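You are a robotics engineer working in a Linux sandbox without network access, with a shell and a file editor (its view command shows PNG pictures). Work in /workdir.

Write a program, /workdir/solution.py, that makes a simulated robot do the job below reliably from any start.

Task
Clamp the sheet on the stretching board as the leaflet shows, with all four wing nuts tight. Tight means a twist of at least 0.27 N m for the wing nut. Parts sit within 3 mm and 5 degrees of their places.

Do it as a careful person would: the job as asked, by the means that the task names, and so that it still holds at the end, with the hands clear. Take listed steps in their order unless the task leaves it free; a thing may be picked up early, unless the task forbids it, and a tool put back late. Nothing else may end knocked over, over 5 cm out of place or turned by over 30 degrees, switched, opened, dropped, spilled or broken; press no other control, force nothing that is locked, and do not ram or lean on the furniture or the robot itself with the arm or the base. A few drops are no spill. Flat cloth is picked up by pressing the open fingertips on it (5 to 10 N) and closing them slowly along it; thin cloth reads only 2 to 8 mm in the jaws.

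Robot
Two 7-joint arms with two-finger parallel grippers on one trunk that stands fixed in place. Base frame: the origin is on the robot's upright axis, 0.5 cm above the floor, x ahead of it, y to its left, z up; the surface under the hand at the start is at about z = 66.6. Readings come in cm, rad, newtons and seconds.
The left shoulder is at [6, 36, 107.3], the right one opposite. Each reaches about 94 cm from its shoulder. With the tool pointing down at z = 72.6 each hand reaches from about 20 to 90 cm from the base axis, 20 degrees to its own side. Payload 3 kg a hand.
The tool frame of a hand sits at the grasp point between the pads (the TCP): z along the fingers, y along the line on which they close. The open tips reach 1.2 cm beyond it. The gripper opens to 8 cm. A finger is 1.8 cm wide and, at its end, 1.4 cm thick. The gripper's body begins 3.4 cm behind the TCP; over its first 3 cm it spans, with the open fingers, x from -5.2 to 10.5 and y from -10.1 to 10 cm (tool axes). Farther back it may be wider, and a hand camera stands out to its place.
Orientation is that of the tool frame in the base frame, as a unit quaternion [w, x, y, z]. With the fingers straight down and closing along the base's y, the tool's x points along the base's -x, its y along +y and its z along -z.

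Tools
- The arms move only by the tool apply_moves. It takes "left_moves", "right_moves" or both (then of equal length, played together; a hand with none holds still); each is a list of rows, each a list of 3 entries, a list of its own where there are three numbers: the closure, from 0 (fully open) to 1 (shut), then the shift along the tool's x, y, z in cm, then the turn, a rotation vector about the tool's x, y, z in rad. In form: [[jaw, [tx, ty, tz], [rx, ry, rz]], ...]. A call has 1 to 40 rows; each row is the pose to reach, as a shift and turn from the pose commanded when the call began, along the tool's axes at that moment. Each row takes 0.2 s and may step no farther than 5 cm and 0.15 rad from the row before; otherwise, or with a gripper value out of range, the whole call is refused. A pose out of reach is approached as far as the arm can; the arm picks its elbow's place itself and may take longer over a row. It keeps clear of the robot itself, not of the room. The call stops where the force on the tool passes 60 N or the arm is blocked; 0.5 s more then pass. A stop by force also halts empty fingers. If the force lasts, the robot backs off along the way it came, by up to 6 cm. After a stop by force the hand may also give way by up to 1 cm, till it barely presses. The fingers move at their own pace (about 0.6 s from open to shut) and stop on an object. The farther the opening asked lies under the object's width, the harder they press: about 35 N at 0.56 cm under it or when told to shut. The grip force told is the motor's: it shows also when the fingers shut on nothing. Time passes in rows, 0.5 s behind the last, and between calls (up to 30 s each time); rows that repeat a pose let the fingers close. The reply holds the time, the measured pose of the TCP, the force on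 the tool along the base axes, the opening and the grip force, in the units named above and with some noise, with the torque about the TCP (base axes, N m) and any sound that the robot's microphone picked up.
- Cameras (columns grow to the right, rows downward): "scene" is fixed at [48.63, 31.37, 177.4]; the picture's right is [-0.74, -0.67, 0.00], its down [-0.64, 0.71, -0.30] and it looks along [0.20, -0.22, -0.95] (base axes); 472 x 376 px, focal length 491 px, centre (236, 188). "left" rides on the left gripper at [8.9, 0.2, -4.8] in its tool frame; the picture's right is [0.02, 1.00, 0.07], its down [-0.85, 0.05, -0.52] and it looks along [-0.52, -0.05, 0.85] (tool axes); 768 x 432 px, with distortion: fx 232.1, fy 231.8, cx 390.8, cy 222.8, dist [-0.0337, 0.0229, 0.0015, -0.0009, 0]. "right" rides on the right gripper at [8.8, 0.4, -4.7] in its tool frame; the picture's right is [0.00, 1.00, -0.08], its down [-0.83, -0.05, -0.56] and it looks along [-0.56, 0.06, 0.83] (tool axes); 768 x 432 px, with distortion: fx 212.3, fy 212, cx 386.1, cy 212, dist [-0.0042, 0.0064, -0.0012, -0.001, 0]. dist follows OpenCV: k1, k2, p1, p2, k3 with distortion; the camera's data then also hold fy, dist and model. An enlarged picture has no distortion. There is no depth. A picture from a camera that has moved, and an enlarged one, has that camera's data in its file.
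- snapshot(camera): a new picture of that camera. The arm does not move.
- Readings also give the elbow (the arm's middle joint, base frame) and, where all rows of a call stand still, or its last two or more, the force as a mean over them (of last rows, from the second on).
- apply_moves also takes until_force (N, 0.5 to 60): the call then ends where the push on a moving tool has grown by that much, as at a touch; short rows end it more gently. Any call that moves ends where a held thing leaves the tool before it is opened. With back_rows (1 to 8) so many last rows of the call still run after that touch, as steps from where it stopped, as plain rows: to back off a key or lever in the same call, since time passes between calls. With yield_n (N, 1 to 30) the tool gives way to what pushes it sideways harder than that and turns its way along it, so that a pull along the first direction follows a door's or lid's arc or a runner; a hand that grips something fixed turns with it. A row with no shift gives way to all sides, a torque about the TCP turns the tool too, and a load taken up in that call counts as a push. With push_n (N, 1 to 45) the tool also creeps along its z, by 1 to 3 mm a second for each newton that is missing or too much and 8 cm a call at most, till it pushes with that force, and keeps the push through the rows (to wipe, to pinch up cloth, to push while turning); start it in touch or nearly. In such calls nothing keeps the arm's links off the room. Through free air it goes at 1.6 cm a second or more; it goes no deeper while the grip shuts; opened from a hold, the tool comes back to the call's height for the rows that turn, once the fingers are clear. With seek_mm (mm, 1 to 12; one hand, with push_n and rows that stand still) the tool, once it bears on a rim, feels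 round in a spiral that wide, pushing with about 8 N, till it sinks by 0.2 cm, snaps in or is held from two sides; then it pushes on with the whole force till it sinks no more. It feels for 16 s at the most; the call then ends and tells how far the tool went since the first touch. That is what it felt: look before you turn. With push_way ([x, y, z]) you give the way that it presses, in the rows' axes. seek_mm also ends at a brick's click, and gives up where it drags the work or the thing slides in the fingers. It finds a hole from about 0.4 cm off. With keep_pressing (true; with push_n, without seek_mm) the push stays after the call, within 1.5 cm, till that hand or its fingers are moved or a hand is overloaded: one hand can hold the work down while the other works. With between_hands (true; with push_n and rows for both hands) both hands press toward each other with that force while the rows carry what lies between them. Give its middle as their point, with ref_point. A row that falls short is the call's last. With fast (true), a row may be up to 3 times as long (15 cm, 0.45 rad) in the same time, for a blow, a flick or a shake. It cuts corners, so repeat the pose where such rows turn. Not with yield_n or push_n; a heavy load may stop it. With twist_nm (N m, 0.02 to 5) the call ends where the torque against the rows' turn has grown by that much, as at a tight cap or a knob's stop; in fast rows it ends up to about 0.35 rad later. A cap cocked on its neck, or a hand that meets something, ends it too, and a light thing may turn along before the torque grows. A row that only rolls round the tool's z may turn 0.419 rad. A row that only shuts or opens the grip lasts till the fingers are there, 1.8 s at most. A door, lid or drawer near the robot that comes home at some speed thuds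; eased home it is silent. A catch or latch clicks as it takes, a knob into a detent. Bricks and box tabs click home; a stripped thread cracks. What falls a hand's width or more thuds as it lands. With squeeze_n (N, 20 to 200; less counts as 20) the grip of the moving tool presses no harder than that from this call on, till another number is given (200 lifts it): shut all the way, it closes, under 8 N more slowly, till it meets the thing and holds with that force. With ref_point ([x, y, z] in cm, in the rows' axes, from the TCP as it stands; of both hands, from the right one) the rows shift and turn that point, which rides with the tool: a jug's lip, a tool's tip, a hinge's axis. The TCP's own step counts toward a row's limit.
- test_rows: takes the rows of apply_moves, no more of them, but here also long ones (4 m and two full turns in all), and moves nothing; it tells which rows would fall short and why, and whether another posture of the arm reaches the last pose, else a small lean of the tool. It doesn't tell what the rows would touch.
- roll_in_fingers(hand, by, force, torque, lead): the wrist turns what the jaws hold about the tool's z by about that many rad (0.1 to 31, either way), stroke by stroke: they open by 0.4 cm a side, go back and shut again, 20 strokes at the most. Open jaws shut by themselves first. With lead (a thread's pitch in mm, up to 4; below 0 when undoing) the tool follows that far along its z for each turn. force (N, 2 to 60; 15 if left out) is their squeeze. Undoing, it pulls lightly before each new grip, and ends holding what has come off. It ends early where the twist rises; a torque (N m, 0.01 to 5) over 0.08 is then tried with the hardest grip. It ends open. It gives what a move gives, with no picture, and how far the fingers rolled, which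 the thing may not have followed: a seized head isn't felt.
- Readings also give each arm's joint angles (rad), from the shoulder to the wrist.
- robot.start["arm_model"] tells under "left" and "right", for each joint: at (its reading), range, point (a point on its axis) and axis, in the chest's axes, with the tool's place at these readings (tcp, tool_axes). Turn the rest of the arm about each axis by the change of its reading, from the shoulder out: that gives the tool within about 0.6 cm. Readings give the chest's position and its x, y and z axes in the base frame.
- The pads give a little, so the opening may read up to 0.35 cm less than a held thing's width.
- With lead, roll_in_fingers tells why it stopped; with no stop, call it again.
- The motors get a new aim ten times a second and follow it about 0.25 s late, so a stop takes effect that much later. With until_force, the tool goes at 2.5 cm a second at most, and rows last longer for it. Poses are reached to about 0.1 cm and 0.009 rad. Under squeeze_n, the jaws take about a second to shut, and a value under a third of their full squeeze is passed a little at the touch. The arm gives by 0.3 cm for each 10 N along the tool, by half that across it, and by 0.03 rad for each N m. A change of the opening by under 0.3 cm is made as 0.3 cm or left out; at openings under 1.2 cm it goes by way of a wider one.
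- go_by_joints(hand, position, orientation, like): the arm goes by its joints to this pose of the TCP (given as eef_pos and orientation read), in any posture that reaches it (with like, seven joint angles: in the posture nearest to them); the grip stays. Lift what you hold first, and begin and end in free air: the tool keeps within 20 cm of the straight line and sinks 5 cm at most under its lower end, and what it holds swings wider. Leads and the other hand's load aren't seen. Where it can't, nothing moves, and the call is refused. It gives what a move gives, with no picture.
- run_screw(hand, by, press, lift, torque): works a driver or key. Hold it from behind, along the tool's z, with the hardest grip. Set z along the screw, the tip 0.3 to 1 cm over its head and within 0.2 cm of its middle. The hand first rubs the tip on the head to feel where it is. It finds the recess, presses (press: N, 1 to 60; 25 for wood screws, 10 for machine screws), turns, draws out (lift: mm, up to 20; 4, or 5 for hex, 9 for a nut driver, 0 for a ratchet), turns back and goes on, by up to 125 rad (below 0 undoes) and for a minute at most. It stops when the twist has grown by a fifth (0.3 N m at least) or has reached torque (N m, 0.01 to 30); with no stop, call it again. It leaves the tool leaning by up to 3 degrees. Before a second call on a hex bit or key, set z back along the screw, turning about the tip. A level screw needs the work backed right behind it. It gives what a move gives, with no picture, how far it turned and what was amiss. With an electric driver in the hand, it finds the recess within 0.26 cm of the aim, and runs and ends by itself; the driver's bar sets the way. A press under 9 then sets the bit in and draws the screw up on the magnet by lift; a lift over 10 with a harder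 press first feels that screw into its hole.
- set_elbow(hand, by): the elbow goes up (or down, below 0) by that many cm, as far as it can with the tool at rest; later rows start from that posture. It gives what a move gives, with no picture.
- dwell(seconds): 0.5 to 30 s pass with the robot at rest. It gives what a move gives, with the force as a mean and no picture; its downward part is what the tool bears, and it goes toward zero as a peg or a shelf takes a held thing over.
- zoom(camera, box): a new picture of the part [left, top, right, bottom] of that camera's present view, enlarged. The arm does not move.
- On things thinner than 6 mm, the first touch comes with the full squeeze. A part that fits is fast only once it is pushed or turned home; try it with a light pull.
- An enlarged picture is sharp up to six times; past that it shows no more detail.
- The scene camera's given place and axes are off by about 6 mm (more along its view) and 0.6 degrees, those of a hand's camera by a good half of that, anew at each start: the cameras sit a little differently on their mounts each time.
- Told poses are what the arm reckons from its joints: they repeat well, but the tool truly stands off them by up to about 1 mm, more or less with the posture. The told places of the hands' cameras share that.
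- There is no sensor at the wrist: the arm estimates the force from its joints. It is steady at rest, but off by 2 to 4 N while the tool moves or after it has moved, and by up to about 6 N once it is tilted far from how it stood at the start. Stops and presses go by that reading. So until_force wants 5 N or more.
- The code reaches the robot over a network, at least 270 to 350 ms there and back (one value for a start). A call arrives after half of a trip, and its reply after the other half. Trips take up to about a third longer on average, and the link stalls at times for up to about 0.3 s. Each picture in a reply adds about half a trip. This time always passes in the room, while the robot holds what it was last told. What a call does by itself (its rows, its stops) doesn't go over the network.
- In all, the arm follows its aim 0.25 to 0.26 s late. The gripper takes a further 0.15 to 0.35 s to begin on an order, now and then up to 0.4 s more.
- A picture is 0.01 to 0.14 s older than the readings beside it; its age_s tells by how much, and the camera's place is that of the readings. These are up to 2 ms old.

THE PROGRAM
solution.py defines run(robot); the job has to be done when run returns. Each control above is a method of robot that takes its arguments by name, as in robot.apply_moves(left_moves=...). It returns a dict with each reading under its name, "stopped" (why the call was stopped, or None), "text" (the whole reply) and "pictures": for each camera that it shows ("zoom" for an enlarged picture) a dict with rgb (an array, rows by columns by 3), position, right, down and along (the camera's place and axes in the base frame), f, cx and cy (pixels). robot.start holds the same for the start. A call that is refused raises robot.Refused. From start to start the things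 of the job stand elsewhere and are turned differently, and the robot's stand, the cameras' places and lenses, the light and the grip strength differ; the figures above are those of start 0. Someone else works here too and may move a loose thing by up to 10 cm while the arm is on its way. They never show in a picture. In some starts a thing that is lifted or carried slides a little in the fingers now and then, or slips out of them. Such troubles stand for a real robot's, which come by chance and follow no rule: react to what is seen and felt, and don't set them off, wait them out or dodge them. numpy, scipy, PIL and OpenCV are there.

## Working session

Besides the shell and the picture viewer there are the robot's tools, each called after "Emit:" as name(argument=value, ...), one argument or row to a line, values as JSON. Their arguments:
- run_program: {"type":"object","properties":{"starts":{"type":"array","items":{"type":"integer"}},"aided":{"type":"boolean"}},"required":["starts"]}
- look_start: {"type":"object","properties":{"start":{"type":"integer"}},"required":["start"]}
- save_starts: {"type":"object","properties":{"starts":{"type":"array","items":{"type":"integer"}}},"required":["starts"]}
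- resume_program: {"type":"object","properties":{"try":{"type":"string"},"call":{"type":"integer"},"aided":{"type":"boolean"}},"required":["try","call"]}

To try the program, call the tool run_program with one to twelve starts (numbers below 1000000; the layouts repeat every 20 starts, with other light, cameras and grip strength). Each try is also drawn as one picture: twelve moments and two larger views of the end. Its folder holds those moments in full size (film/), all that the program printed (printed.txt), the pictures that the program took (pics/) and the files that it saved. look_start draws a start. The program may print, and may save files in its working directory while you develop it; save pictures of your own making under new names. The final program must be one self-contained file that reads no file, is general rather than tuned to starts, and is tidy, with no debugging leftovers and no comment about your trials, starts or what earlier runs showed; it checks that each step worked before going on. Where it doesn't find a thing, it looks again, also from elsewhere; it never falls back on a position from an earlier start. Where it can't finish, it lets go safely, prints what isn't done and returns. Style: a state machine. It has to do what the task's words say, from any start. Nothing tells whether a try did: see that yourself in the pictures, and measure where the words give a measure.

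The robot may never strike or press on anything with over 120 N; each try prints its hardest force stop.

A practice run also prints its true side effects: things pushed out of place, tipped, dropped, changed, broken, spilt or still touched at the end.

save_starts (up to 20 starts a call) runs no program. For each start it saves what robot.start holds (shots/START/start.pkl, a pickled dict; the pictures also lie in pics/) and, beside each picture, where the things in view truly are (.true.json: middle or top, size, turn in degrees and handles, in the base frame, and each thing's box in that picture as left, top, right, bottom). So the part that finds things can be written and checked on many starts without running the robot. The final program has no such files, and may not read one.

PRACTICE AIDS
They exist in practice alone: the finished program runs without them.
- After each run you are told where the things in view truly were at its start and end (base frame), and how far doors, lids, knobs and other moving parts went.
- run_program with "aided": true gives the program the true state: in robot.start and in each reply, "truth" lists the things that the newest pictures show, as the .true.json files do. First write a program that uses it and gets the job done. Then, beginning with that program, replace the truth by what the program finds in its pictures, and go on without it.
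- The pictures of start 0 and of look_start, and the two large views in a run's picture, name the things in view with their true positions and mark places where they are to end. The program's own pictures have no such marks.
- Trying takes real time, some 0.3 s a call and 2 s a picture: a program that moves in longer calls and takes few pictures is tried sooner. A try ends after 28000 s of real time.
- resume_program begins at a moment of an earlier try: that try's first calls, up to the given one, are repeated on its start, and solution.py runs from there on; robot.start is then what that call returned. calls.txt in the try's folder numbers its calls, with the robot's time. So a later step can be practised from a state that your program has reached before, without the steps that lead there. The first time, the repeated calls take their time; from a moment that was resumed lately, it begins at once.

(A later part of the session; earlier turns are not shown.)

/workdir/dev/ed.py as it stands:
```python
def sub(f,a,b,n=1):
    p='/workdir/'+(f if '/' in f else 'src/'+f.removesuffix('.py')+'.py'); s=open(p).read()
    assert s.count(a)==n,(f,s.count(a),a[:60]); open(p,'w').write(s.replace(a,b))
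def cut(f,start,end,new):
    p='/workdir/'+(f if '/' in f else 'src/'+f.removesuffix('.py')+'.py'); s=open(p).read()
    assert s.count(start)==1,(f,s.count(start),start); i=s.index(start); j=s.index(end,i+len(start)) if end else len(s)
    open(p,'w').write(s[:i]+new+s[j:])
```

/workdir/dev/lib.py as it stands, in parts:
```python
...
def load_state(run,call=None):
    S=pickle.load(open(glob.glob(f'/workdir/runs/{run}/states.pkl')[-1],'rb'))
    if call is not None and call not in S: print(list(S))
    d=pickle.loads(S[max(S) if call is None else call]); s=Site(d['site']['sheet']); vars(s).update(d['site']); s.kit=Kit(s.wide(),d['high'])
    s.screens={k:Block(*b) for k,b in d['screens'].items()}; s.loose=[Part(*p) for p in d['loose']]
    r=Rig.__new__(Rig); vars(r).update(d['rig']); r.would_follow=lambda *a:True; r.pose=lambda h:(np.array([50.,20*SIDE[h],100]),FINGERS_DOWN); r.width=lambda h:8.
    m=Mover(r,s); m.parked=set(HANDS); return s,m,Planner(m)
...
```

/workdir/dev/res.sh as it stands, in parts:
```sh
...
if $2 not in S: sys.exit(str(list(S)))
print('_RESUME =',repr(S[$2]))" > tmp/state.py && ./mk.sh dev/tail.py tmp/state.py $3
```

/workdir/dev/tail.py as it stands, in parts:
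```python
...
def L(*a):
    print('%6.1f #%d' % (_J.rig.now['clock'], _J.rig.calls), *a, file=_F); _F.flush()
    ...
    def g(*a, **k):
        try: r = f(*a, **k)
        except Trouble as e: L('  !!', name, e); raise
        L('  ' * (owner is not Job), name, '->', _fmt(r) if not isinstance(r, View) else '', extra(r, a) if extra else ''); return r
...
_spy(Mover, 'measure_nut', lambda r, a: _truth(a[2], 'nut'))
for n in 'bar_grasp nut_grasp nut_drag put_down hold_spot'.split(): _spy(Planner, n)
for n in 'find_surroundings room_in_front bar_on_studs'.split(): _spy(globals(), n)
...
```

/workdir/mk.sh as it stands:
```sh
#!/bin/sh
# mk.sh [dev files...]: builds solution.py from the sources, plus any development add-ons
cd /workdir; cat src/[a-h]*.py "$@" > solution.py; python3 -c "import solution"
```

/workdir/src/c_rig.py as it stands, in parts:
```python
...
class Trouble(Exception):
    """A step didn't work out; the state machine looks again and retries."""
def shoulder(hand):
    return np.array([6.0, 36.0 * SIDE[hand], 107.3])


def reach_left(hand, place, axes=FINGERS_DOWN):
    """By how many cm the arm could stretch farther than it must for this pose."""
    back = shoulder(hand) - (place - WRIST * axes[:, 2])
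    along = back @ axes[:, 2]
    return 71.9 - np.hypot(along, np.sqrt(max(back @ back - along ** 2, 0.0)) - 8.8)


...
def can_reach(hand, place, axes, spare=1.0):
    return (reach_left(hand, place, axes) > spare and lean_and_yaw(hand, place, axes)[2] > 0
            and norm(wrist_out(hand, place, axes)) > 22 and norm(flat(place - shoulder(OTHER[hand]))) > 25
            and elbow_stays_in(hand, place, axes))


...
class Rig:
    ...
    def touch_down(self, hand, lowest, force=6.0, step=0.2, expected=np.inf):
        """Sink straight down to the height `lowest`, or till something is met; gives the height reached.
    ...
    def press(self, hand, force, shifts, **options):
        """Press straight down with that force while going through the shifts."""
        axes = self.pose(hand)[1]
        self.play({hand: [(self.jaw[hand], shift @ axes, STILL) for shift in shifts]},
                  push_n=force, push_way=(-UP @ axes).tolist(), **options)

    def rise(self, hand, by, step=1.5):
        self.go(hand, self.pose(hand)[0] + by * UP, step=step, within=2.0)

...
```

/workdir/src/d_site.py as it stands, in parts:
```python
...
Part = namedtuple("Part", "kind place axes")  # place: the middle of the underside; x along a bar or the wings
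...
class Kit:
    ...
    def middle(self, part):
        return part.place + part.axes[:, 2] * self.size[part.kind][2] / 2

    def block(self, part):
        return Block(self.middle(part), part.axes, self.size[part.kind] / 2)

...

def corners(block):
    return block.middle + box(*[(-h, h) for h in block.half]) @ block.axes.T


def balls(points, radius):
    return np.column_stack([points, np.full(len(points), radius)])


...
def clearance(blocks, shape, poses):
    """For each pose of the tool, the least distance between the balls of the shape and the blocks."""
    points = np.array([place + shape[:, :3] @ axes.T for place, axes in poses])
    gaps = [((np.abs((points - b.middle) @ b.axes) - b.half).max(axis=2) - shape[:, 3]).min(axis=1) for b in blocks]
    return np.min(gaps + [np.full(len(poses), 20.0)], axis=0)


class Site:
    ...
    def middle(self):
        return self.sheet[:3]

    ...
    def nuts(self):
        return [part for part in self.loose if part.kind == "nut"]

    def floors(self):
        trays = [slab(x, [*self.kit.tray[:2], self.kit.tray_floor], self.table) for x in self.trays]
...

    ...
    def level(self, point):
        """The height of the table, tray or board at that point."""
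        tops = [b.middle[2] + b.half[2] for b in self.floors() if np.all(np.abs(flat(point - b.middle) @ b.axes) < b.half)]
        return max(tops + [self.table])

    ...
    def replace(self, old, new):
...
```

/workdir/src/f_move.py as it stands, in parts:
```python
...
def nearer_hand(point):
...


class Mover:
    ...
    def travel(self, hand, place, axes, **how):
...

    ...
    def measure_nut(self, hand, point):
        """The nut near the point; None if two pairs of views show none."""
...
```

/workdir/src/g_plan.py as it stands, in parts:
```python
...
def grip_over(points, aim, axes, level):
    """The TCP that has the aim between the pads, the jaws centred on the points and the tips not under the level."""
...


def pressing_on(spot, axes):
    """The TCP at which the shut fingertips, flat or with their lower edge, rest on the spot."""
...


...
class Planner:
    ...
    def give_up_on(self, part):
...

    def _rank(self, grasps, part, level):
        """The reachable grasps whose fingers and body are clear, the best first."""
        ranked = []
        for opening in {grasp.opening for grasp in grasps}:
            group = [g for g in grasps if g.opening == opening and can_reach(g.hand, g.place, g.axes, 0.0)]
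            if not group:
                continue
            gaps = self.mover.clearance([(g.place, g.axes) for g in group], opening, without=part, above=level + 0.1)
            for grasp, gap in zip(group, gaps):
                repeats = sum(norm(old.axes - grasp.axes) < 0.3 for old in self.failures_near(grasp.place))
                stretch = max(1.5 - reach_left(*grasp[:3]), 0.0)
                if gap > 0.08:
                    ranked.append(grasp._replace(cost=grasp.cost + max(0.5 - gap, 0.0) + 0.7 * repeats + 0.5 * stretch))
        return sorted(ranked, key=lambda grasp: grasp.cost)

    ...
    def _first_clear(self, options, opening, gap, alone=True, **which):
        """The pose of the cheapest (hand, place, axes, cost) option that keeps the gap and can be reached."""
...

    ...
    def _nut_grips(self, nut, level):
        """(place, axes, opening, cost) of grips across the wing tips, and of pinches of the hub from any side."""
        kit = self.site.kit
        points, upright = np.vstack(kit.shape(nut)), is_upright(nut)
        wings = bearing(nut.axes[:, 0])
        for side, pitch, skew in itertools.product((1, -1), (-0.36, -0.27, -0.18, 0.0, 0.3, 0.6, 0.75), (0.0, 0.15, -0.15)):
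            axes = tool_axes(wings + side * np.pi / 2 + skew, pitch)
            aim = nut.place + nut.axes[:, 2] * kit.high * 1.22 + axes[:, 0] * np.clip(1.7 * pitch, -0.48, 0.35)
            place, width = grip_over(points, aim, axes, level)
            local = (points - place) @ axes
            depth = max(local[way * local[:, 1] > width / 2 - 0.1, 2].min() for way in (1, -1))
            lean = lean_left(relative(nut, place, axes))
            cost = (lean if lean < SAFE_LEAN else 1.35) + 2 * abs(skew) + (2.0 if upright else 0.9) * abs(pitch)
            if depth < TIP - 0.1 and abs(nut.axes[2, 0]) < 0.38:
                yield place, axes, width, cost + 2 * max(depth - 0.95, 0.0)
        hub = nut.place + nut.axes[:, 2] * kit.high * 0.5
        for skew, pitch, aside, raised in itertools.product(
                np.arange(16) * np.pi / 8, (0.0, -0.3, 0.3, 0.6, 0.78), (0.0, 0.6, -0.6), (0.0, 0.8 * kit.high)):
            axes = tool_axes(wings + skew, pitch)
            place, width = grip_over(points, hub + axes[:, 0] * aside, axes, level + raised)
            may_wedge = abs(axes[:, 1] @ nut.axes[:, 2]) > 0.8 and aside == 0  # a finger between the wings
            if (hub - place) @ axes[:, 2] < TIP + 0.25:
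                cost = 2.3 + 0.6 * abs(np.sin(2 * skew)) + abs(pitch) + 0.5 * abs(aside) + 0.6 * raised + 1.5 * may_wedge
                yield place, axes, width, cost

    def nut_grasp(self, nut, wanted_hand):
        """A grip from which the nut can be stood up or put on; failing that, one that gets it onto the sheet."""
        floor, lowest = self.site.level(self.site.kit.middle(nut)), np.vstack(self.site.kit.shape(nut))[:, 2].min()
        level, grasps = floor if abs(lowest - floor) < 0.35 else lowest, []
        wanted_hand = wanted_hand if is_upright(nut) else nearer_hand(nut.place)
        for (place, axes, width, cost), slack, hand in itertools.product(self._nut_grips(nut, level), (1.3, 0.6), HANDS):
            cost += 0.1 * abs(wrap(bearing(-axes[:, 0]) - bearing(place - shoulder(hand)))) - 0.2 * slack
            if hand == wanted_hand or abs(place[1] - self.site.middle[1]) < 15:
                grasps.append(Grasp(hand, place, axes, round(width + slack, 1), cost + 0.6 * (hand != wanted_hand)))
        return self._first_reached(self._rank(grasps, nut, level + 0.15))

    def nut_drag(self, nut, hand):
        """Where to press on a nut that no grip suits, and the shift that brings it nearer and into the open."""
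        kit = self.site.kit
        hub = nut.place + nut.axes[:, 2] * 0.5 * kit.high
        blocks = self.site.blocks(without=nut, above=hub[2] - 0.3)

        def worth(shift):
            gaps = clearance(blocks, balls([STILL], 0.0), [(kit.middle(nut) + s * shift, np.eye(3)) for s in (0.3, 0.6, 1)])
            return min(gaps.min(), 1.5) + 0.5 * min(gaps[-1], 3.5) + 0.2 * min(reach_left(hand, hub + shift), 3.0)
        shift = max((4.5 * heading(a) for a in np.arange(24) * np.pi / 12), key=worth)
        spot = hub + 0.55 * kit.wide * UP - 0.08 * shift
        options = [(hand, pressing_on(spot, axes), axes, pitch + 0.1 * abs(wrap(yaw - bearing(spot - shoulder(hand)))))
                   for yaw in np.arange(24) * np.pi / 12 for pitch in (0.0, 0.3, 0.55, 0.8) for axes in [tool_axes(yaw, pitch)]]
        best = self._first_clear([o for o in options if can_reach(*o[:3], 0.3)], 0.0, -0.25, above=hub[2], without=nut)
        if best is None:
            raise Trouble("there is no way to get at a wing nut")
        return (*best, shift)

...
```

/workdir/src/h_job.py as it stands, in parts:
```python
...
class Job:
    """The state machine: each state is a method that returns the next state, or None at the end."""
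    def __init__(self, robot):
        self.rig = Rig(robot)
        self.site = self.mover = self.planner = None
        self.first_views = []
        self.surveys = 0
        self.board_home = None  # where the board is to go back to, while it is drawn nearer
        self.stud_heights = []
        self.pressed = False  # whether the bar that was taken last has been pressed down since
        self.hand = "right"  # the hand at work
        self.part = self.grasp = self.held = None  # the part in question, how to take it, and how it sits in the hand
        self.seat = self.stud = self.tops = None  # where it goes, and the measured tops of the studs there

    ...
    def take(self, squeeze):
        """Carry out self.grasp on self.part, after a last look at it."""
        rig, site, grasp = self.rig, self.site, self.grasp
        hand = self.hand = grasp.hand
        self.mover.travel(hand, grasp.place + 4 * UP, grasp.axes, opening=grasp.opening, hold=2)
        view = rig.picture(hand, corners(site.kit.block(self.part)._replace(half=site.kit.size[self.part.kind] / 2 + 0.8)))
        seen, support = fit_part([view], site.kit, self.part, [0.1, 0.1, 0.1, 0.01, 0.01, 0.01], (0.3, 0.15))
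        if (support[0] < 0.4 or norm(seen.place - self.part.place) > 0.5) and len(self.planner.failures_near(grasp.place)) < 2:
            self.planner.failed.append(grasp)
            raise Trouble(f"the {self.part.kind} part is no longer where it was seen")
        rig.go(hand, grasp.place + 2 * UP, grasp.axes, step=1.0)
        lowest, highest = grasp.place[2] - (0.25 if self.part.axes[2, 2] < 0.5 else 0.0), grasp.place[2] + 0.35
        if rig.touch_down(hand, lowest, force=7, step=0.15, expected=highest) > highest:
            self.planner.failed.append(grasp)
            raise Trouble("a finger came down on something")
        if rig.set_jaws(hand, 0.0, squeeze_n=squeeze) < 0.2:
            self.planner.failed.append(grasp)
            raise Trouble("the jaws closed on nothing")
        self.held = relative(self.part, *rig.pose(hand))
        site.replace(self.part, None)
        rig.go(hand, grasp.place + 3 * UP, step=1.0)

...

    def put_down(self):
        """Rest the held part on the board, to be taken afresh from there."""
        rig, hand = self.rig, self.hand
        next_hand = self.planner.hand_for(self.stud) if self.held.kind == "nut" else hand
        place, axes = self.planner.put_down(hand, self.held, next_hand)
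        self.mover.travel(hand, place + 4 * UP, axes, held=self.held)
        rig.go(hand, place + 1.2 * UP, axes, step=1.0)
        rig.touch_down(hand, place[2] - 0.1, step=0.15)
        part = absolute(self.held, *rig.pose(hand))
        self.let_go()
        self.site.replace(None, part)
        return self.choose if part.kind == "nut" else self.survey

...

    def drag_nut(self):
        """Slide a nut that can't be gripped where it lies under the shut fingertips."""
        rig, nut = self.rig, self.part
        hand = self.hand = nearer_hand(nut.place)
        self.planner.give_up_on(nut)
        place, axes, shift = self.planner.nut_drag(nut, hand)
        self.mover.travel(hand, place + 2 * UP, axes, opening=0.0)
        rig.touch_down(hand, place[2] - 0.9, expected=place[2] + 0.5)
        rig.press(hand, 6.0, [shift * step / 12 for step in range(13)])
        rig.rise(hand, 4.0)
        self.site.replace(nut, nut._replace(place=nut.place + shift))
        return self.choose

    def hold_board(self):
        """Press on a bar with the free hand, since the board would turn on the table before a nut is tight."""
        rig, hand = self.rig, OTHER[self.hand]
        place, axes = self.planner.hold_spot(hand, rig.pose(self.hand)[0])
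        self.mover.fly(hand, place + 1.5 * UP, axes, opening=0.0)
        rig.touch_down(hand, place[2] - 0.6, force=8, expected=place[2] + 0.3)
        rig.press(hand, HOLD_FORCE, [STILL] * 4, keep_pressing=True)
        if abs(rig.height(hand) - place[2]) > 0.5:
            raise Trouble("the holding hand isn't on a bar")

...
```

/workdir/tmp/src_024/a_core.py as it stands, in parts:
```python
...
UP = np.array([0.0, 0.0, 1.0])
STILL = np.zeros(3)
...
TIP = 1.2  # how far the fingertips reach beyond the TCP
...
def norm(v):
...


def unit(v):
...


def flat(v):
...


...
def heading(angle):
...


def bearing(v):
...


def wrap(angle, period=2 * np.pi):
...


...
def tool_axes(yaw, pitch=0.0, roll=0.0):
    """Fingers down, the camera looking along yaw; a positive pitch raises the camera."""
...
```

```bash
cd /workdir && cat > tmp/e.py <<'E'
exec(open('dev/ed.py').read())
sub('g_plan','''            gaps = self.mover.clearance([(g.place, g.axes) for g in group], opening, without=part, above=level + 0.1)''',
'''            gaps = self.mover.clearance([g[1:3] for g in group], opening, closing=True, without=part, above=level + 0.1)''')
cut('g_plan','        for skew, pitch, aside, raised in','    def nut_grasp','''        for skew, pitch, aside in itertools.product(np.arange(16) * np.pi / 8, (0.0, -0.3, 0.3, 0.6, 0.78), (0.0, 0.6, -0.6)):
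            axes = tool_axes(wings + skew, pitch)
            place, width = grip_over(points, hub + axes[:, 0] * aside, axes, level)
            may_wedge = abs(axes[:, 1] @ nut.axes[:, 2]) > 0.8 and aside == 0  # a finger between the wings
            if (hub - place) @ axes[:, 2] < TIP + 0.25:
                yield place, axes, width, 2.3 + 0.6 * abs(np.sin(2 * skew)) + abs(pitch) + 0.5 * abs(aside) + 1.5 * may_wedge

''')
cut('g_plan','    def nut_drag','    def put_down','''    def _press_on(self, hand, spot, gap, **which):
        """The tool's pose with the shut fingertips on the spot; None if there is none."""
        options = [(hand, pressing_on(spot, axes), axes, pitch + 0.1 * abs(wrap(yaw - bearing(spot - shoulder(hand)))))
                   for yaw in np.arange(24) * np.pi / 12 for pitch in (0.0, 0.3, 0.55, 0.8) for axes in [tool_axes(yaw, pitch)]]
        return self._first_clear([o for o in options if can_reach(*o[:3], 0.3)], 0.0, gap, **which)

    def nut_drag(self, nut, hand):
        """Where to press on a nut that no grip suits, and the shift that brings it nearer and into the open."""
        kit = self.site.kit
        hub = nut.place + nut.axes[:, 2] * 0.5 * kit.high
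        blocks = self.site.blocks(without=nut, above=hub[2] - 0.3)

        def worth(shift):
            gaps = clearance(blocks, balls([STILL], 0.0), [(kit.middle(nut) + s * shift, np.eye(3)) for s in (0.3, 0.6, 1)])
            return min(gaps.min(), 1.5) + 0.5 * min(gaps[-1], 3.5) + 0.2 * min(reach_left(hand, hub + shift), 3.0)
        shift = max((4.5 * heading(a) for a in np.arange(24) * np.pi / 12), key=worth)
        pose = self._press_on(hand, hub + 0.55 * kit.wide * UP - 0.08 * shift, -0.25, above=hub[2], without=nut)
        return pose and (*pose, shift)

    def tray_drag(self, nut, hand):
        """Where to press on the tray in which a nut lies out of reach, and the shift that brings it nearer."""
        site = self.site
        for tray in site.floors()[1:]:
            inward = unit(flat(shoulder(hand) - nut.place))
            spot = tray.middle + tray.half[2] * UP + 4 * inward
            pose = lies_over(tray, site.kit.middle(nut)) and self._press_on(hand, spot, 0.1, above=spot[2] + 0.2)
            if pose:
                return (*pose, 3.8 * inward)
        return None

''')
sub('d_site','''def corners(block):''','''def lies_over(block, point):
    return bool(np.all(np.abs(flat(point - block.middle) @ block.axes) < block.half))


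def corners(block):''')
sub('d_site','''        tops = [b.middle[2] + b.half[2] for b in self.floors() if np.all(np.abs(flat(point - b.middle) @ b.axes) < b.half)]
        return max(tops + [self.table])''','''        return max([floor.middle[2] + floor.half[2] for floor in self.floors() if lies_over(floor, point)], default=self.table)''')
cut('h_job','    def drag_nut','    def hold_board','''    def drag_nut(self):
        """Slide a nut that can't be gripped where it lies, or else its tray, under the shut fingertips."""
        rig, planner, nut = self.rig, self.planner, self.part
        hand = self.hand = nearer_hand(nut.place)
        planner.give_up_on(nut)
        drag = planner.nut_drag(nut, hand)
        if drag is None and hand not in self.trays_drawn:
            drag = planner.tray_drag(nut, hand)
            self.trays_drawn += [hand] * (drag is not None)
        if drag is None:
            raise Trouble("there is no way to get at a wing nut")
        place, axes, shift = drag
        self.mover.travel(hand, place + 2 * UP, axes, opening=0.0)
        rig.touch_down(hand, place[2] - 0.9, expected=place[2] + 0.5)
        rig.press(hand, 6.0, [shift * step / 12 for step in range(13)])
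        rig.rise(hand, 4.0)
        return self.survey

''')
sub('h_job','''        self.stud_heights = []
''','''        self.trays_drawn = []  # the hands that have drawn their tray nearer
        self.stud_heights = []
''')
sub('h_job','''step=0.15, expected=highest) > highest:''','''step=0.15, expected=grasp.place[2] + 0.1) > highest:''')
sub('h_job','''squeeze_n=squeeze) < 0.2:
            self.planner.failed.append(grasp)
            raise Trouble("the jaws closed on nothing")''','''squeeze_n=squeeze) < 0.65 * site.kit.wide:
            self.planner.failed.append(grasp)
            raise Trouble("the jaws missed the part")''')
sub('dev/tail.py',"nut_drag put_down","nut_drag tray_drag put_down")
E
python3 tmp/e.py; cat > tmp/t5.py <<'E'
exec(open('dev/lib.py').read())
def nut(p,x,z):
    x=unit(x); z=unit(np.array(z)-x*(x@z)); return Part('nut',np.array(p),np.column_stack([x,np.cross(z,x),z]))
def show(g): return g and (g[0],g[1],round(bearing(-g[2][:,0]),2),round(np.arcsin(g[2][2,0]),2),g[3:])
for run,c,n in (('024_start165',326,nut([97.21,35.48,80.17],[-.34,-.9,-.28],[-.93,.36,0])),('024_start165',326,nut([91.68,17.24,79.64],[.43,.83,.35],[.87,-.48,.09])),
   ('024_start170',396,nut([66.44,38.2,74.86],[-.36,.78,.51],[.93,.35,.12])),('024_start175',243,nut([64.8,-28.76,69.88],[.17,-.94,-.29],[-.98,-.19,.02]))):
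    s,m,pl=load_state(run,c); s.loose=[p for p in s.loose if norm(p.place-n.place)>3]+[n]; t=time.time()
    h=nearer_hand(n.place)
    print(show(pl.nut_grasp(n,h)),time.time()-t); d=pl.nut_drag(n,h); print('  ',show(d and (h,)+d)); d=pl.tray_drag(n,h); print('  ',show(d and (h,)+d))
E
python3 tmp/t5.py | sed 's/np.float64//g;s/array//g'
```

```text
('left', ([95.647, 36.071, 80.986]), 2.78, (0.75), ((5.0), (1.7324812828926257))) 0.044902801513671875
   None
   ('left', ([91.46 , 30.131, 80.988]), -2.36, (0.55), (([-3.8  ,  0.022,  0.   ]),))
('left', ([91.189, 16.042, 80.406]), -2.83, (0.6), ((3.6), (4.631896387682118))) 0.06031346321105957
   ('left', ([92.657, 17.02 , 81.812]), 2.88, (0.55), (([-4.347, -1.165,  0.   ]),))
   None
('left', ([67.498, 37.816, 75.377]), -1.53, (0.0), ((3.8), (3.0442606882014798))) 0.17644834518432617
   ('left', ([67.213, 38.65 , 76.72 ]), -0.0, (0.0), (([-3.182, -3.182,  0.   ]),))
   None
('right', ([ 63.827, -28.33 ,  70.363]), -1.39, (0.0), ((3.1), (2.6322418570302806))) 0.20218586921691895
   ('right', ([ 63.984, -29.035,  71.659]), -0.0, (0.0), (([3.897, 2.25 , 0.   ]),))
   ('right', ([ 54.705, -21.193,  70.363]), 0.26, (0.0), (([-3.772, -0.464,  0.   ]),))
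```

```bash
cd /workdir && cat > tmp/e.py <<'E'
exec(open('dev/ed.py').read())
cut('g_plan','''        site = self.site
        for tray in site.floors()[1:]:''','            pose = lies_over','''        site, inward = self.site, unit(flat(shoulder(hand) - nut.place))
        for tray, nearer in itertools.product(site.floors()[1:], (6.0, 4.0, 2.0)):
            spot = tray.middle + tray.half[2] * UP + nearer * inward
''')
E
python3 tmp/e.py; cat > tmp/exp.py <<'E'
_todo = None
def _trays(): return [(t['centre'], t['yaw']) for t in _J.rig.now.get('truth', []) if 'tray' in t['name']]
def choose(self):
    global _todo
    site, pl = self.site, self.planner
    if _todo is None:
        _todo = sorted([n for n in site.nuts() if norm(n.place - site.middle) < 52], key=lambda n: norm(n.place - site.middle))[:4]
        _todo += [('tray', n) for n in _todo if site.level(n.place) > site.table + .2][:1]
    if not _todo: return None
    n = _todo.pop(0)
    if n[0] == 'tray':
        self.part = n[1]; pl.nut_drag = lambda *a: None; h = nearer_hand(self.part.place)
        self.mover.measure_nut(h, site.kit.middle(self.part)); L('TRAY before', _trays())
        self.drag_nut(); self.mover.measure_nut(h, site.kit.middle(self.part)); L('TRAY after', _trays()); return self.choose
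    h = nearer_hand(n.place); nut = self.mover.measure_nut(h, site.kit.middle(n))
    site.loose = [p for p in site.loose if p.kind != 'nut' or norm(p.place - n.place) > 2]; site.replace(None, nut)
    if nut is None: return self.choose
    self.part = nut; L('NUT before', _trays()); d = pl.nut_drag(nut, h)
    if d is None: return self.choose
    self.drag_nut()
    new = self.mover.measure_nut(h, site.kit.middle(nut) + d[2] * .7); site.replace(nut, new)
    L('NUT after', _trays(), 'wanted', d[2], 'got', None if new is None else site.kit.middle(new) - site.kit.middle(nut), 'in tray', site.level(nut.place) > site.table + .2)
    return self.choose
Job.choose = choose
E
./mk.sh dev/tail.py tmp/exp.py
```

```text
(no output)
```

Emit:
run_program(
  starts=[160,165,170,176,164],
  aided=true,
)

```text
start 160: the program ran to its end; ended at 280 s after 133 calls; force stops 0; side effects: none; picture: runs/025_start160/film.png
truly, at the start (base frame, cm): stretching board middle [76.0, 2.5, 68.6], turned -11.0 degrees; short clamp bar middle [77.8, 32.6, 67.8], turned 157.0 degrees; long clamp bar middle [74.8, 26.7, 67.8], turned 153.0 degrees; short clamp bar middle [69.4, -23.4, 67.8], turned 152.0 degrees; long clamp bar middle [73.0, -19.5, 67.8], turned 147.0 degrees; wing nut middle [83.0, 46.7, 67.2], turned 105.0 degrees; wing nut middle [66.2, 19.8, 67.2], turned 15.0 degrees; wing nut middle [76.3, -41.8, 67.2], turned -59.0 degrees; wing nut middle [61.1, -27.0, 67.8], turned 126.0 degrees; wing nut tray middle [69.9, -23.0, 67.2], turned -117.0 degrees; clamp bar tray middle [80.0, 32.1, 67.2], turned -116.0 degrees
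truly, at the end (base frame, cm): stretching board middle [76.0, 2.5, 68.6], turned -11.0 degrees; short clamp bar middle [77.8, 32.6, 67.8], turned 157.0 degrees; long clamp bar middle [74.8, 26.7, 67.8], turned 153.0 degrees; short clamp bar middle [65.7, -24.1, 67.8], turned 147.0 degrees; long clamp bar middle [69.7, -20.5, 67.8], turned 142.0 degrees; wing nut middle [81.8, 48.3, 67.5], turned 25.0 degrees; wing nut middle [69.5, 19.7, 67.2], turned 16.0 degrees; wing nut middle [75.2, -40.9, 67.2], turned -57.0 degrees; wing nut middle [56.7, -24.9, 67.7], turned 126.0 degrees; wing nut tray middle [66.3, -23.7, 67.2], turned -122.0 degrees; clamp bar tray middle [80.0, 32.1, 67.2], turned -116.0 degrees; sample pan tin middle [74.4, -63.3, 65.1], turned 35.0 degrees
truly, parts that move: teal mailer left inner wall turns from 90 (shut) to 0 (open) degrees: -0 at the start, -0 to -0 on the way, -0 at the end; teal mailer left wall top turns from 90 (shut) to 0 (open) degrees: -0 at the start, -0 to -0 on the way, -0 at the end; teal mailer left outer wall turns from 90 (shut) to 0 (open) degrees: -0 at the start, -0 to -0 on the way, -0 at the end; teal mailer left back ear turns from 90 (shut) to 0 (open) degrees: 0 at the start, 0 to 0 on the way, 0 at the end
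Not done: 4 bars are not in place and 4 wing nuts are not tight.

start 165: the program ran to its end; ended at 188 s after 85 calls; force stops 0; side effects: none; picture: runs/025_start165/film.png
truly, at the start (base frame, cm): stretching board middle [79.5, 3.6, 81.2], turned -125.0 degrees; short clamp bar middle [96.3, 30.3, 80.3], turned -29.0 degrees; long clamp bar middle [90.9, 24.2, 80.3], turned 141.0 degrees; short clamp bar middle [61.3, -20.8, 80.3], turned -31.0 degrees; long clamp bar middle [65.7, -15.0, 80.3], turned 134.0 degrees; wing nut middle [92.5, 16.8, 79.7], turned 63.0 degrees; wing nut middle [96.3, 36.1, 80.2], turned -111.0 degrees; wing nut middle [72.6, -14.9, 79.6], turned -43.0 degrees; wing nut middle [65.1, -29.3, 80.2], turned -174.0 degrees; wing nut tray middle [60.3, -19.7, 79.5], turned -131.0 degrees
truly, at the end (base frame, cm): stretching board middle [79.5, 3.6, 81.2], turned -125.0 degrees; short clamp bar middle [96.3, 30.3, 80.3], turned -29.0 degrees; long clamp bar middle [90.9, 24.2, 80.3], turned 141.0 degrees; short clamp bar middle [61.3, -20.8, 80.3], turned -31.0 degrees; long clamp bar middle [65.7, -15.0, 80.3], turned 134.0 degrees; wing nut middle [92.5, 16.8, 79.7], turned 63.0 degrees; wing nut middle [96.3, 36.1, 80.2], turned -111.0 degrees; wing nut middle [75.1, -17.5, 79.6], turned -41.0 degrees; wing nut middle [65.3, -29.3, 80.2], turned -174.0 degrees; wing nut tray middle [60.3, -19.7, 79.5], turned -131.0 degrees; sample pan tin middle [34.1, -62.0, 75.0], turned -53.0 degrees
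Not done: 4 bars are not in place and 4 wing nuts are not tight.

start 170: the program ran to its end; ended at 289 s after 137 calls; force stops 0; side effects: none; picture: runs/025_start170/film.png
truly, at the start (base frame, cm): stretching board middle [58.8, 18.8, 76.2], turned -13.0 degrees; short clamp bar middle [60.7, 49.8, 75.3], turned 179.0 degrees; long clamp bar middle [56.8, 40.8, 75.3], turned -171.0 degrees; short clamp bar middle [61.8, -7.3, 75.3], turned 169.0 degrees; long clamp bar middle [64.1, -1.5, 75.3], turned 173.0 degrees; wing nut middle [67.4, 38.6, 74.9], turned 115.0 degrees; wing nut middle [46.9, 52.8, 75.2], turned 84.0 degrees; wing nut middle [61.9, -11.8, 75.2], turned -10.0 degrees; wing nut middle [72.9, -19.5, 74.6], turned 125.0 degrees; wing nut tray middle [63.4, -6.6, 74.5], turned -88.0 degrees; clamp bar tray middle [57.6, 47.5, 74.5], turned -80.0 degrees
truly, at the end (base frame, cm): stretching board middle [58.8, 18.8, 76.2], turned -13.0 degrees; short clamp bar middle [61.1, 48.1, 75.3], turned -176.0 degrees; long clamp bar middle [57.9, 38.7, 75.3], turned -166.0 degrees; short clamp bar middle [59.2, -9.1, 75.3], turned 168.0 degrees; long clamp bar middle [61.6, -3.4, 75.3], turned 172.0 degrees; wing nut middle [65.0, 34.9, 74.6], turned 119.0 degrees; wing nut middle [47.3, 48.8, 75.2], turned 86.0 degrees; wing nut middle [61.0, -14.5, 75.2], turned -9.0 degrees; wing nut middle [74.2, -19.8, 74.6], turned 134.0 degrees; clamp bar tray middle [58.2, 45.5, 74.5], turned -76.0 degrees; teal mailer left inner wall middle [78.1, -61.2, 74.3], turned to -0.0 degrees (shut 90.0, open 0.0); teal mailer left front ear middle [71.5, -69.4, 74.3], turned to -0.0 degrees (shut 90.0, open 0.0); sample pan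 tin middle [83.8, -47.9, 75.0], turned -50.0 degrees; teal mailer left wall top middle [78.5, -64.3, 74.3], turned to -0.0 degrees (shut 90.0, open 0.0)
truly, parts that move: teal mailer left inner wall turns from 90 (shut) to 0 (open) degrees: -0 at the start, -0 to -0 on the way, -0 at the end; teal mailer left front ear turns from 90 (shut) to 0 (open) degrees: -0 at the start, -0 to -0 on the way, -0 at the end; teal mailer left wall top turns from 90 (shut) to 0 (open) degrees: -0 at the start, -0 to -0 on the way, -0 at the end
Not done: 4 bars are not in place and 4 wing nuts are not tight.

start 176: the program ran to its end; ended at 324 s after 153 calls; force stops 0; side effects: none; picture: runs/025_start176/film.png
truly, at the start (base frame, cm): stretching board middle [50.2, 6.4, 60.4], turned 6.0 degrees; short clamp bar middle [53.4, 39.6, 59.6], turned 176.0 degrees; long clamp bar middle [51.8, 33.0, 59.6], turned 162.0 degrees; short clamp bar middle [56.0, -18.8, 59.6], turned 166.0 degrees; long clamp bar middle [56.9, -12.7, 59.6], turned 176.0 degrees; wing nut middle [41.8, 43.6, 59.6], turned 19.0 degrees; wing nut middle [59.1, -6.3, 59.1], turned -69.0 degrees; wing nut middle [55.3, -34.1, 59.1], turned -172.0 degrees; clamp bar tray middle [51.6, 37.4, 59.0], turned -91.0 degrees; wing nut tray middle [57.3, -18.1, 59.0], turned -99.0 degrees; stretcher leaflet middle [81.9, 9.0, 69.8], turned -81.0 degrees
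truly, at the end (base frame, cm): stretching board middle [50.2, 6.4, 60.4], turned 6.0 degrees; short clamp bar middle [53.2, 39.6, 59.6], turned 176.0 degrees; long clamp bar middle [50.9, 32.1, 59.6], turned 167.0 degrees; short clamp bar middle [56.0, -18.8, 59.6], turned 166.0 degrees; long clamp bar middle [56.9, -12.7, 59.6], turned 176.0 degrees; wing nut middle [36.7, 49.1, 59.0], turned 76.0 degrees; wing nut middle [42.1, 41.2, 59.6], turned 2.0 degrees; wing nut middle [62.0, -5.6, 59.0], turned -95.0 degrees; wing nut middle [58.8, -33.6, 59.0], turned -172.0 degrees; clamp bar tray middle [51.4, 37.4, 59.0], turned -91.0 degrees; sample pan tin middle [66.0, -59.0, 63.5], turned 0.0 degrees; teal mailer left inner wall middle [65.2, -69.2, 62.9], turned to -0.0 degrees (shut 90.0, open 0.0); wing nut tray middle [57.3, -18.1, 59.0], turned -99.0 degrees; teal mailer left wall top middle [65.5, -72.0, 62.9], turned to -0.0 degrees (shut 90.0, open 0.0); teal mailer left front ear middle [58.7, -76.7, 62.9], turned to -0.0 degrees (shut 90.0, open 0.0); teal mailer left outer wall middle [65.8, -75.0, 62.9], turned to -0.0 degrees (shut 90.0, open 0.0)
truly, parts that move: teal mailer left inner wall turns from 90 (shut) to 0 (open) degrees: -0 at the start, -0 to -0 on the way, -0 at the end; teal mailer left wall top turns from 90 (shut) to 0 (open) degrees: -0 at the start, -0 to -0 on the way, -0 at the end; teal mailer left outer wall turns from 90 (shut) to 0 (open) degrees: -0 at the start, -0 to -0 on the way, -0 at the end; teal mailer left front ear turns from 90 (shut) to 0 (open) degrees: -0 at the start, -0 to -0 on the way, -0 at the end
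calibrate: the sheet's rim doesn't show clearly
Not done: 4 bars are not in place and 4 wing nuts are not tight.

start 164: the program ran to its end; ended at 233 s after 108 calls; force stops 0; side effects: none; picture: runs/025_start164/film.png
truly, at the start (base frame, cm): stretching board middle [66.4, 9.5, 80.4], turned -87.0 degrees; short clamp bar middle [59.7, 45.6, 79.4], turned 167.0 degrees; long clamp bar middle [58.6, 38.7, 79.4], turned -9.0 degrees; short clamp bar middle [60.9, -23.0, 79.4], turned -171.0 degrees; long clamp bar middle [60.5, -15.1, 79.4], turned -172.0 degrees; wing nut middle [65.3, 28.6, 78.7], turned 126.0 degrees; wing nut middle [44.4, 27.1, 78.7], turned -8.0 degrees; wing nut middle [47.9, -9.7, 78.7], turned -32.0 degrees; wing nut middle [63.7, -36.1, 78.7], turned -68.0 degrees; wing nut tray middle [59.9, -21.8, 78.6], turned -89.0 degrees; clamp bar tray middle [60.5, 43.1, 78.6], turned -88.0 degrees
truly, at the end (base frame, cm): stretching board middle [66.4, 9.5, 80.4], turned -87.0 degrees; short clamp bar middle [59.7, 45.6, 79.4], turned 167.0 degrees; long clamp bar middle [58.6, 38.7, 79.4], turned -9.0 degrees; short clamp bar middle [60.9, -23.0, 79.4], turned -171.0 degrees; long clamp bar middle [60.5, -15.1, 79.4], turned -172.0 degrees; wing nut middle [62.4, 27.7, 78.6], turned 116.0 degrees; wing nut middle [47.5, 26.3, 78.7], turned -7.0 degrees; wing nut middle [49.2, -8.0, 79.0], turned -53.0 degrees; wing nut middle [66.4, -35.9, 79.0], turned -99.0 degrees; clamp bar tray middle [60.5, 43.1, 78.6], turned -88.0 degrees; wing nut tray middle [59.9, -21.8, 78.6], turned -89.0 degrees; sample pan tin middle [70.2, -73.7, 81.9], turned 19.0 degrees
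Not done: 4 bars are not in place and 4 wing nuts are not tight.
```

```bash
cd /workdir && for s in 160 165 170 176 164; do echo == $s; grep -E "NUT|TRAY|_drag ->|push_n" runs/025_start$s/log.txt | sed -e "s/[{}']//g;s/  */ /g;s/\[ /[/g;s/ \]/]/g;s/push_n.*push_way: [^]]*]//;s/Mz.*//" | cut -d' ' -f4- | cut -c1-170; done
```

```text
== 160
NUT before [([80.0, 32.1, 67.2], -116.0), ([69.9, -23.0, 67.2], -117.0)]
nut_drag -> ([65.79 20.11 69.], yaw -0.26 pitch 0.00, [4.5 0. 0.]) 
nut_drag -> ([65.79 20.11 69.], yaw -0.26 pitch 0.00, [4.5 0. 0.]) 
l  [70.2, 20.11, 69.05] yaw -0.27 F [-5.7, 0.1, 7.5] 
NUT after [([80.0, 32.1, 67.2], -116.0), ([69.9, -23.0, 67.2], -117.0)] wanted [4.5 0. 0.] got [3.2 -0.04 -0.02] in tray False
NUT before [([69.9, -23.0, 67.2], -117.0), ([80.0, 32.1, 67.2], -116.0)]
nut_drag -> ([60.99 -27.46 69.61], yaw 0.26 pitch 0.00, [-2.25 3.9 0.]) 
nut_drag -> ([60.99 -27.46 69.61], yaw 0.26 pitch 0.00, [-2.25 3.9 0.]) 
r  [58.88, -23.55, 69.55] yaw 0.26 F [0.7, -6.6, 6.3] 
NUT after [([69.9, -22.7, 67.2], -118.0), ([80.0, 32.1, 67.2], -116.0)] wanted [-2.25 3.9 0.] got [-0.68 2.45 -0.08] in tray True
NUT before [([69.9, -22.7, 67.2], -118.0), ([80.0, 32.1, 67.2], -116.0)]
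nut_drag -> ([76.94 -41.77 69.1], yaw -0.00 pitch 0.00, [-3.9 2.25 0.]) 
nut_drag -> ([76.94 -41.77 69.1], yaw -0.00 pitch 0.00, [-3.9 2.25 0.]) 
r  [73.04, -39.47, 68.61] yaw -0.00 F [-1.4, -1.7, 2.4] 
NUT after [([69.9, -22.7, 67.2], -118.0), ([80.0, 32.1, 67.2], -116.0)] wanted [-3.9 2.25 0.] got [-1.13 0.87 -0.09] in tray False
NUT before [([80.0, 32.1, 67.2], -116.0), ([69.9, -22.7, 67.2], -118.0)]
nut_drag -> ([82.88 46.39 69.1], yaw 0.26 pitch 0.00, [-3.18 3.18 0.]) 
nut_drag -> ([82.88 46.39 69.1], yaw 0.26 pitch 0.00, [-3.18 3.18 0.]) 
l  [79.73, 49.53, 68.75] yaw 0.26 F [-0.6, -0.4, -1.6] 
NUT after [([80.0, 32.1, 67.2], -116.0), ([69.9, -22.7, 67.2], -118.0)] wanted [-3.18 3.18 0.] got [-1.23 1.5 0.18] in tray False
TRAY before [([69.9, -22.7, 67.2], -118.0), ([80.0, 32.1, 67.2], -116.0)]
tray_drag -> ([63.9 -24.02 68.38], yaw 0.52 pitch 0.00, [-3.75 -0.58 0.]) 
r  [60.41, -24.61, 68.35] yaw 0.52 F [3.3, 1.0, 7.6] 
TRAY after [([66.3, -23.7, 67.2], -122.0), ([80.0, 32.1, 67.2], -116.0)]
== 165
NUT before [([95.3, 30.2, 79.5], -128.0), ([60.3, -19.7, 79.5], -131.0)]
nut_drag -> None 
NUT before [([60.3, -19.7, 79.5], -131.0)]
nut_drag -> ([72.63 -14.43 81.44], yaw 0.26 pitch 0.00, [3.18 -3.18 0.]) 
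nut_drag -> ([72.63 -14.43 81.44], yaw 0.26 pitch 0.00, [3.18 -3.18 0.]) 
r  [75.78, -17.55, 81.5] yaw 0.26 F [-2.3, 2.2, 5.3] 
NUT after [([60.3, -19.7, 79.5], -131.0)] wanted [3.18 -3.18 0.] got [2.54 -2.62 0.03] in tray False
NUT before [([95.3, 30.2, 79.5], -128.0), ([60.3, -19.7, 79.5], -131.0)]
nut_drag -> None 
== 170
NUT before [([57.6, 47.5, 74.5], -80.0)]
nut_drag -> ([67.24 38.67 76.7], yaw -0.00 pitch 0.00, [-3.18 -3.18 0.]) 
nut_drag -> ([67.24 38.67 76.7], yaw -0.00 pitch 0.00, [-3.18 -3.18 0.]) 
l  [64.25, 35.6, 76.48] yaw 0.00 F [1.9, 2.1, 6.2] 
NUT after [([57.6, 47.5, 74.5], -80.0), ([63.4, -6.6, 74.5], -88.0)] wanted [-3.18 -3.18 0.] got [-2.32 -3.61 -0.37] in tray False
NUT before [([63.4, -6.6, 74.5], -88.0), ([57.6, 47.5, 74.5], -80.0)]
nut_drag -> ([61.66 -11.17 77.06], yaw 0.52 pitch 0.00, [3.9 -2.25 0.]) 
nut_drag -> ([61.66 -11.17 77.06], yaw 0.52 pitch 0.00, [3.9 -2.25 0.]) 
r  [65.39, -13.39, 77.03] yaw 0.52 F [-4.1, 1.3, 6.9] 
NUT after [([63.9, -7.0, 74.5], -87.0), ([57.6, 47.5, 74.5], -80.0)] wanted [3.9 -2.25 0.] got [2.38 -1.22 -0.06] in tray True
NUT before [([57.6, 47.5, 74.5], -80.0)]
nut_drag -> ([46.53 52.99 76.99], yaw 0.52 pitch 0.00, [-0. -4.5 0.]) 
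nut_drag -> ([46.53 52.99 76.99], yaw 0.52 pitch 0.00, [-0. -4.5 0.]) 
l  [46.62, 48.62, 77.07] yaw 0.52 F [-0.2, 2.5, 4.7] 
NUT after [([58.2, 45.5, 74.5], -76.0)] wanted [-0. -4.5 0.] got [0.38 -3.78 -0.01] in tray True
NUT before [([63.9, -7.0, 74.5], -87.0), ([58.2, 45.5, 74.5], -76.0)]
nut_drag -> ([72.27 -19.8 76.42], yaw 0.26 pitch 0.00, [4.5 0. 0.]) 
nut_drag -> ([72.27 -19.8 76.42], yaw 0.26 pitch 0.00, [4.5 0. 0.]) 
r  [76.76, -19.8, 75.91] yaw 0.26 F [0.4, 0.6, 0.6] 
NUT after [([63.9, -7.0, 74.5], -87.0), ([58.2, 45.5, 74.5], -76.0)] wanted [4.5 0. 0.] got [1.37 -0.02 -0.] in tray False
TRAY before [([63.9, -7.0, 74.5], -87.0), ([58.2, 45.5, 74.5], -76.0)]
tray_drag -> ([57.97 -9.16 75.69], yaw 1.31 pitch 0.00, [-3.48 -1.52 0.]) 
r  [54.7, -10.57, 75.7] yaw 1.31 F [4.9, 1.6, 6.0] 
TRAY after [([60.8, -8.5, 74.5], -89.0), ([58.2, 45.5, 74.5], -76.0)]
== 176
NUT before [([57.3, -18.1, 59.0], -99.0), ([51.6, 37.4, 59.0], -91.0)]
nut_drag -> ([59.02 -6.24 60.92], yaw 0.52 pitch 0.00, [4.5 0. 0.]) 
nut_drag -> ([59.02 -6.24 60.92], yaw 0.52 pitch 0.00, [4.5 0. 0.]) 
r  [63.5, -6.24, 60.65] yaw 0.53 F [-1.1, 0.4, -0.2] 
NUT after [([57.3, -18.1, 59.0], -99.0), ([51.6, 37.4, 59.0], -91.0)] wanted [4.5 0. 0.] got [2.88 0.69 -0.03] in tray False
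NUT before [([51.6, 37.4, 59.0], -91.0), ([57.3, -18.1, 59.0], -99.0)]
nut_drag -> ([41.63 44.31 61.42], yaw 0.26 pitch 0.00, [-0. -4.5 0.]) 
nut_drag -> ([41.63 44.31 61.42], yaw 0.26 pitch 0.00, [-0. -4.5 0.]) 
l  [41.9, 39.7, 62.21] yaw 0.26 F [3.9, -1.4, 7.1] 
NUT after [([51.6, 37.4, 59.0], -91.0), ([57.3, -18.1, 59.0], -99.0)] wanted [-0. -4.5 0.] got [0.46 -2.44 -0.04] in tray True
NUT before [([57.3, -18.1, 59.0], -99.0), ([51.6, 37.4, 59.0], -91.0)]
nut_drag -> ([54.95 -34.55 60.93], yaw -0.00 pitch 0.00, [4.5 0. 0.]) 
nut_drag -> ([54.95 -34.55 60.93], yaw -0.00 pitch 0.00, [4.5 0. 0.]) 
r  [59.39, -34.57, 60.87] yaw -0.01 F [-5.8, -1.7, 4.9] 
NUT after [([57.3, -18.1, 59.0], -99.0), ([51.6, 37.4, 59.0], -91.0)] wanted [4.5 0. 0.] got [3.44 0.57 -0.06] in tray False
NUT before [([51.6, 37.4, 59.0], -91.0), ([57.3, -18.1, 59.0], -99.0)]
nut_drag -> ([35.16 46.08 60.9], yaw 0.26 pitch 0.00, [1.16 4.35 0.]) 
nut_drag -> ([35.16 46.08 60.9], yaw 0.26 pitch 0.00, [1.16 4.35 0.]) 
l  [36.28, 50.38, 60.89] yaw 0.26 F [-1.2, -4.3, 6.8] 
NUT after [([51.6, 37.4, 59.0], -91.0), ([57.3, -18.1, 59.0], -99.0)] wanted [1.16 4.35 0.] got [1. 2.68 -0.06] in tray False
TRAY before [([51.6, 37.4, 59.0], -91.0), ([57.3, -18.1, 59.0], -99.0)]
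tray_drag -> ([47.63 36.65 60.11], yaw 1.31 pitch 0.00, [-3.71 -0.8 0.]) 
l  [44.03, 35.97, 60.16] yaw 1.31 F [5.3, 1.6, 4.5] 
TRAY after [([51.4, 37.4, 59.0], -91.0), ([57.3, -18.1, 59.0], -99.0)]
== 164
NUT before [([59.9, -21.8, 78.6], -89.0), ([60.5, 43.1, 78.6], -88.0)]
nut_drag -> ([47.83 -9.52 80.5], yaw 0.52 pitch 0.00, [3.9 2.25 0.]) 
nut_drag -> ([47.83 -9.52 80.5], yaw 0.52 pitch 0.00, [3.9 2.25 0.]) 
r  [51.75, -7.21, 80.31] yaw 0.52 F [-1.2, 0.4, 0.7] 
NUT after [([59.9, -21.8, 78.6], -89.0), ([60.5, 43.1, 78.6], -88.0)] wanted [3.9 2.25 0.] got [1.28 1.74 0.32] in tray False
NUT before [([60.5, 43.1, 78.6], -88.0), ([59.9, -21.8, 78.6], -89.0)]
nut_drag -> ([44.05 27.57 80.57], yaw -0.26 pitch 0.00, [4.5 0. 0.]) 
nut_drag -> ([44.05 27.57 80.57], yaw -0.26 pitch 0.00, [4.5 0. 0.]) 
l  [48.55, 27.62, 80.58] yaw -0.26 F [-0.2, 2.3, 3.7] 
NUT after [([60.5, 43.1, 78.6], -88.0), ([59.9, -21.8, 78.6], -89.0)] wanted [4.5 0. 0.] got [3.15 -0.77 -0.06] in tray False
NUT before [([59.9, -21.8, 78.6], -89.0), ([60.5, 43.1, 78.6], -88.0)]
nut_drag -> ([63.75 -36. 80.59], yaw -0.00 pitch 0.00, [4.5 0. 0.]) 
nut_drag -> ([63.75 -36. 80.59], yaw -0.00 pitch 0.00, [4.5 0. 0.]) 
r  [68.23, -36.0, 80.47] yaw -0.00 F [-3.2, 1.5, 0.7] 
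NUT after [([59.9, -21.8, 78.6], -89.0), ([60.5, 43.1, 78.6], -88.0)] wanted [4.5 0. 0.] got [2.68 0.26 0.27] in tray False
```

```bash
cd /workdir && cat > tmp/e.py <<'E'
exec(open('dev/ed.py').read())
cut('g_plan','''    def tray_drag''','    def put_down','''    def tray_drag(self, nut, hand):
        """Where to press, just inside its near rim, on the tray in which a nut lies out of reach; and the shift."""
        inward = unit(flat(shoulder(hand) - nut.place))
        for tray, nearer in itertools.product(self.site.floors()[1:], np.arange(16.0, 0.0, -0.5)):
            spot = tray.middle + tray.half[2] * UP + nearer * inward
            if lies_over(tray, self.site.kit.middle(nut)) and lies_over(tray, spot):
                pose = self._press_on(hand, spot, 0.2, above=spot[2] + 0.2)
                if pose:
                    return (*pose, 3.8 * inward)
        return None

''')
E
python3 tmp/e.py; ./mk.sh dev/tail.py
```

```text
(no output)
```

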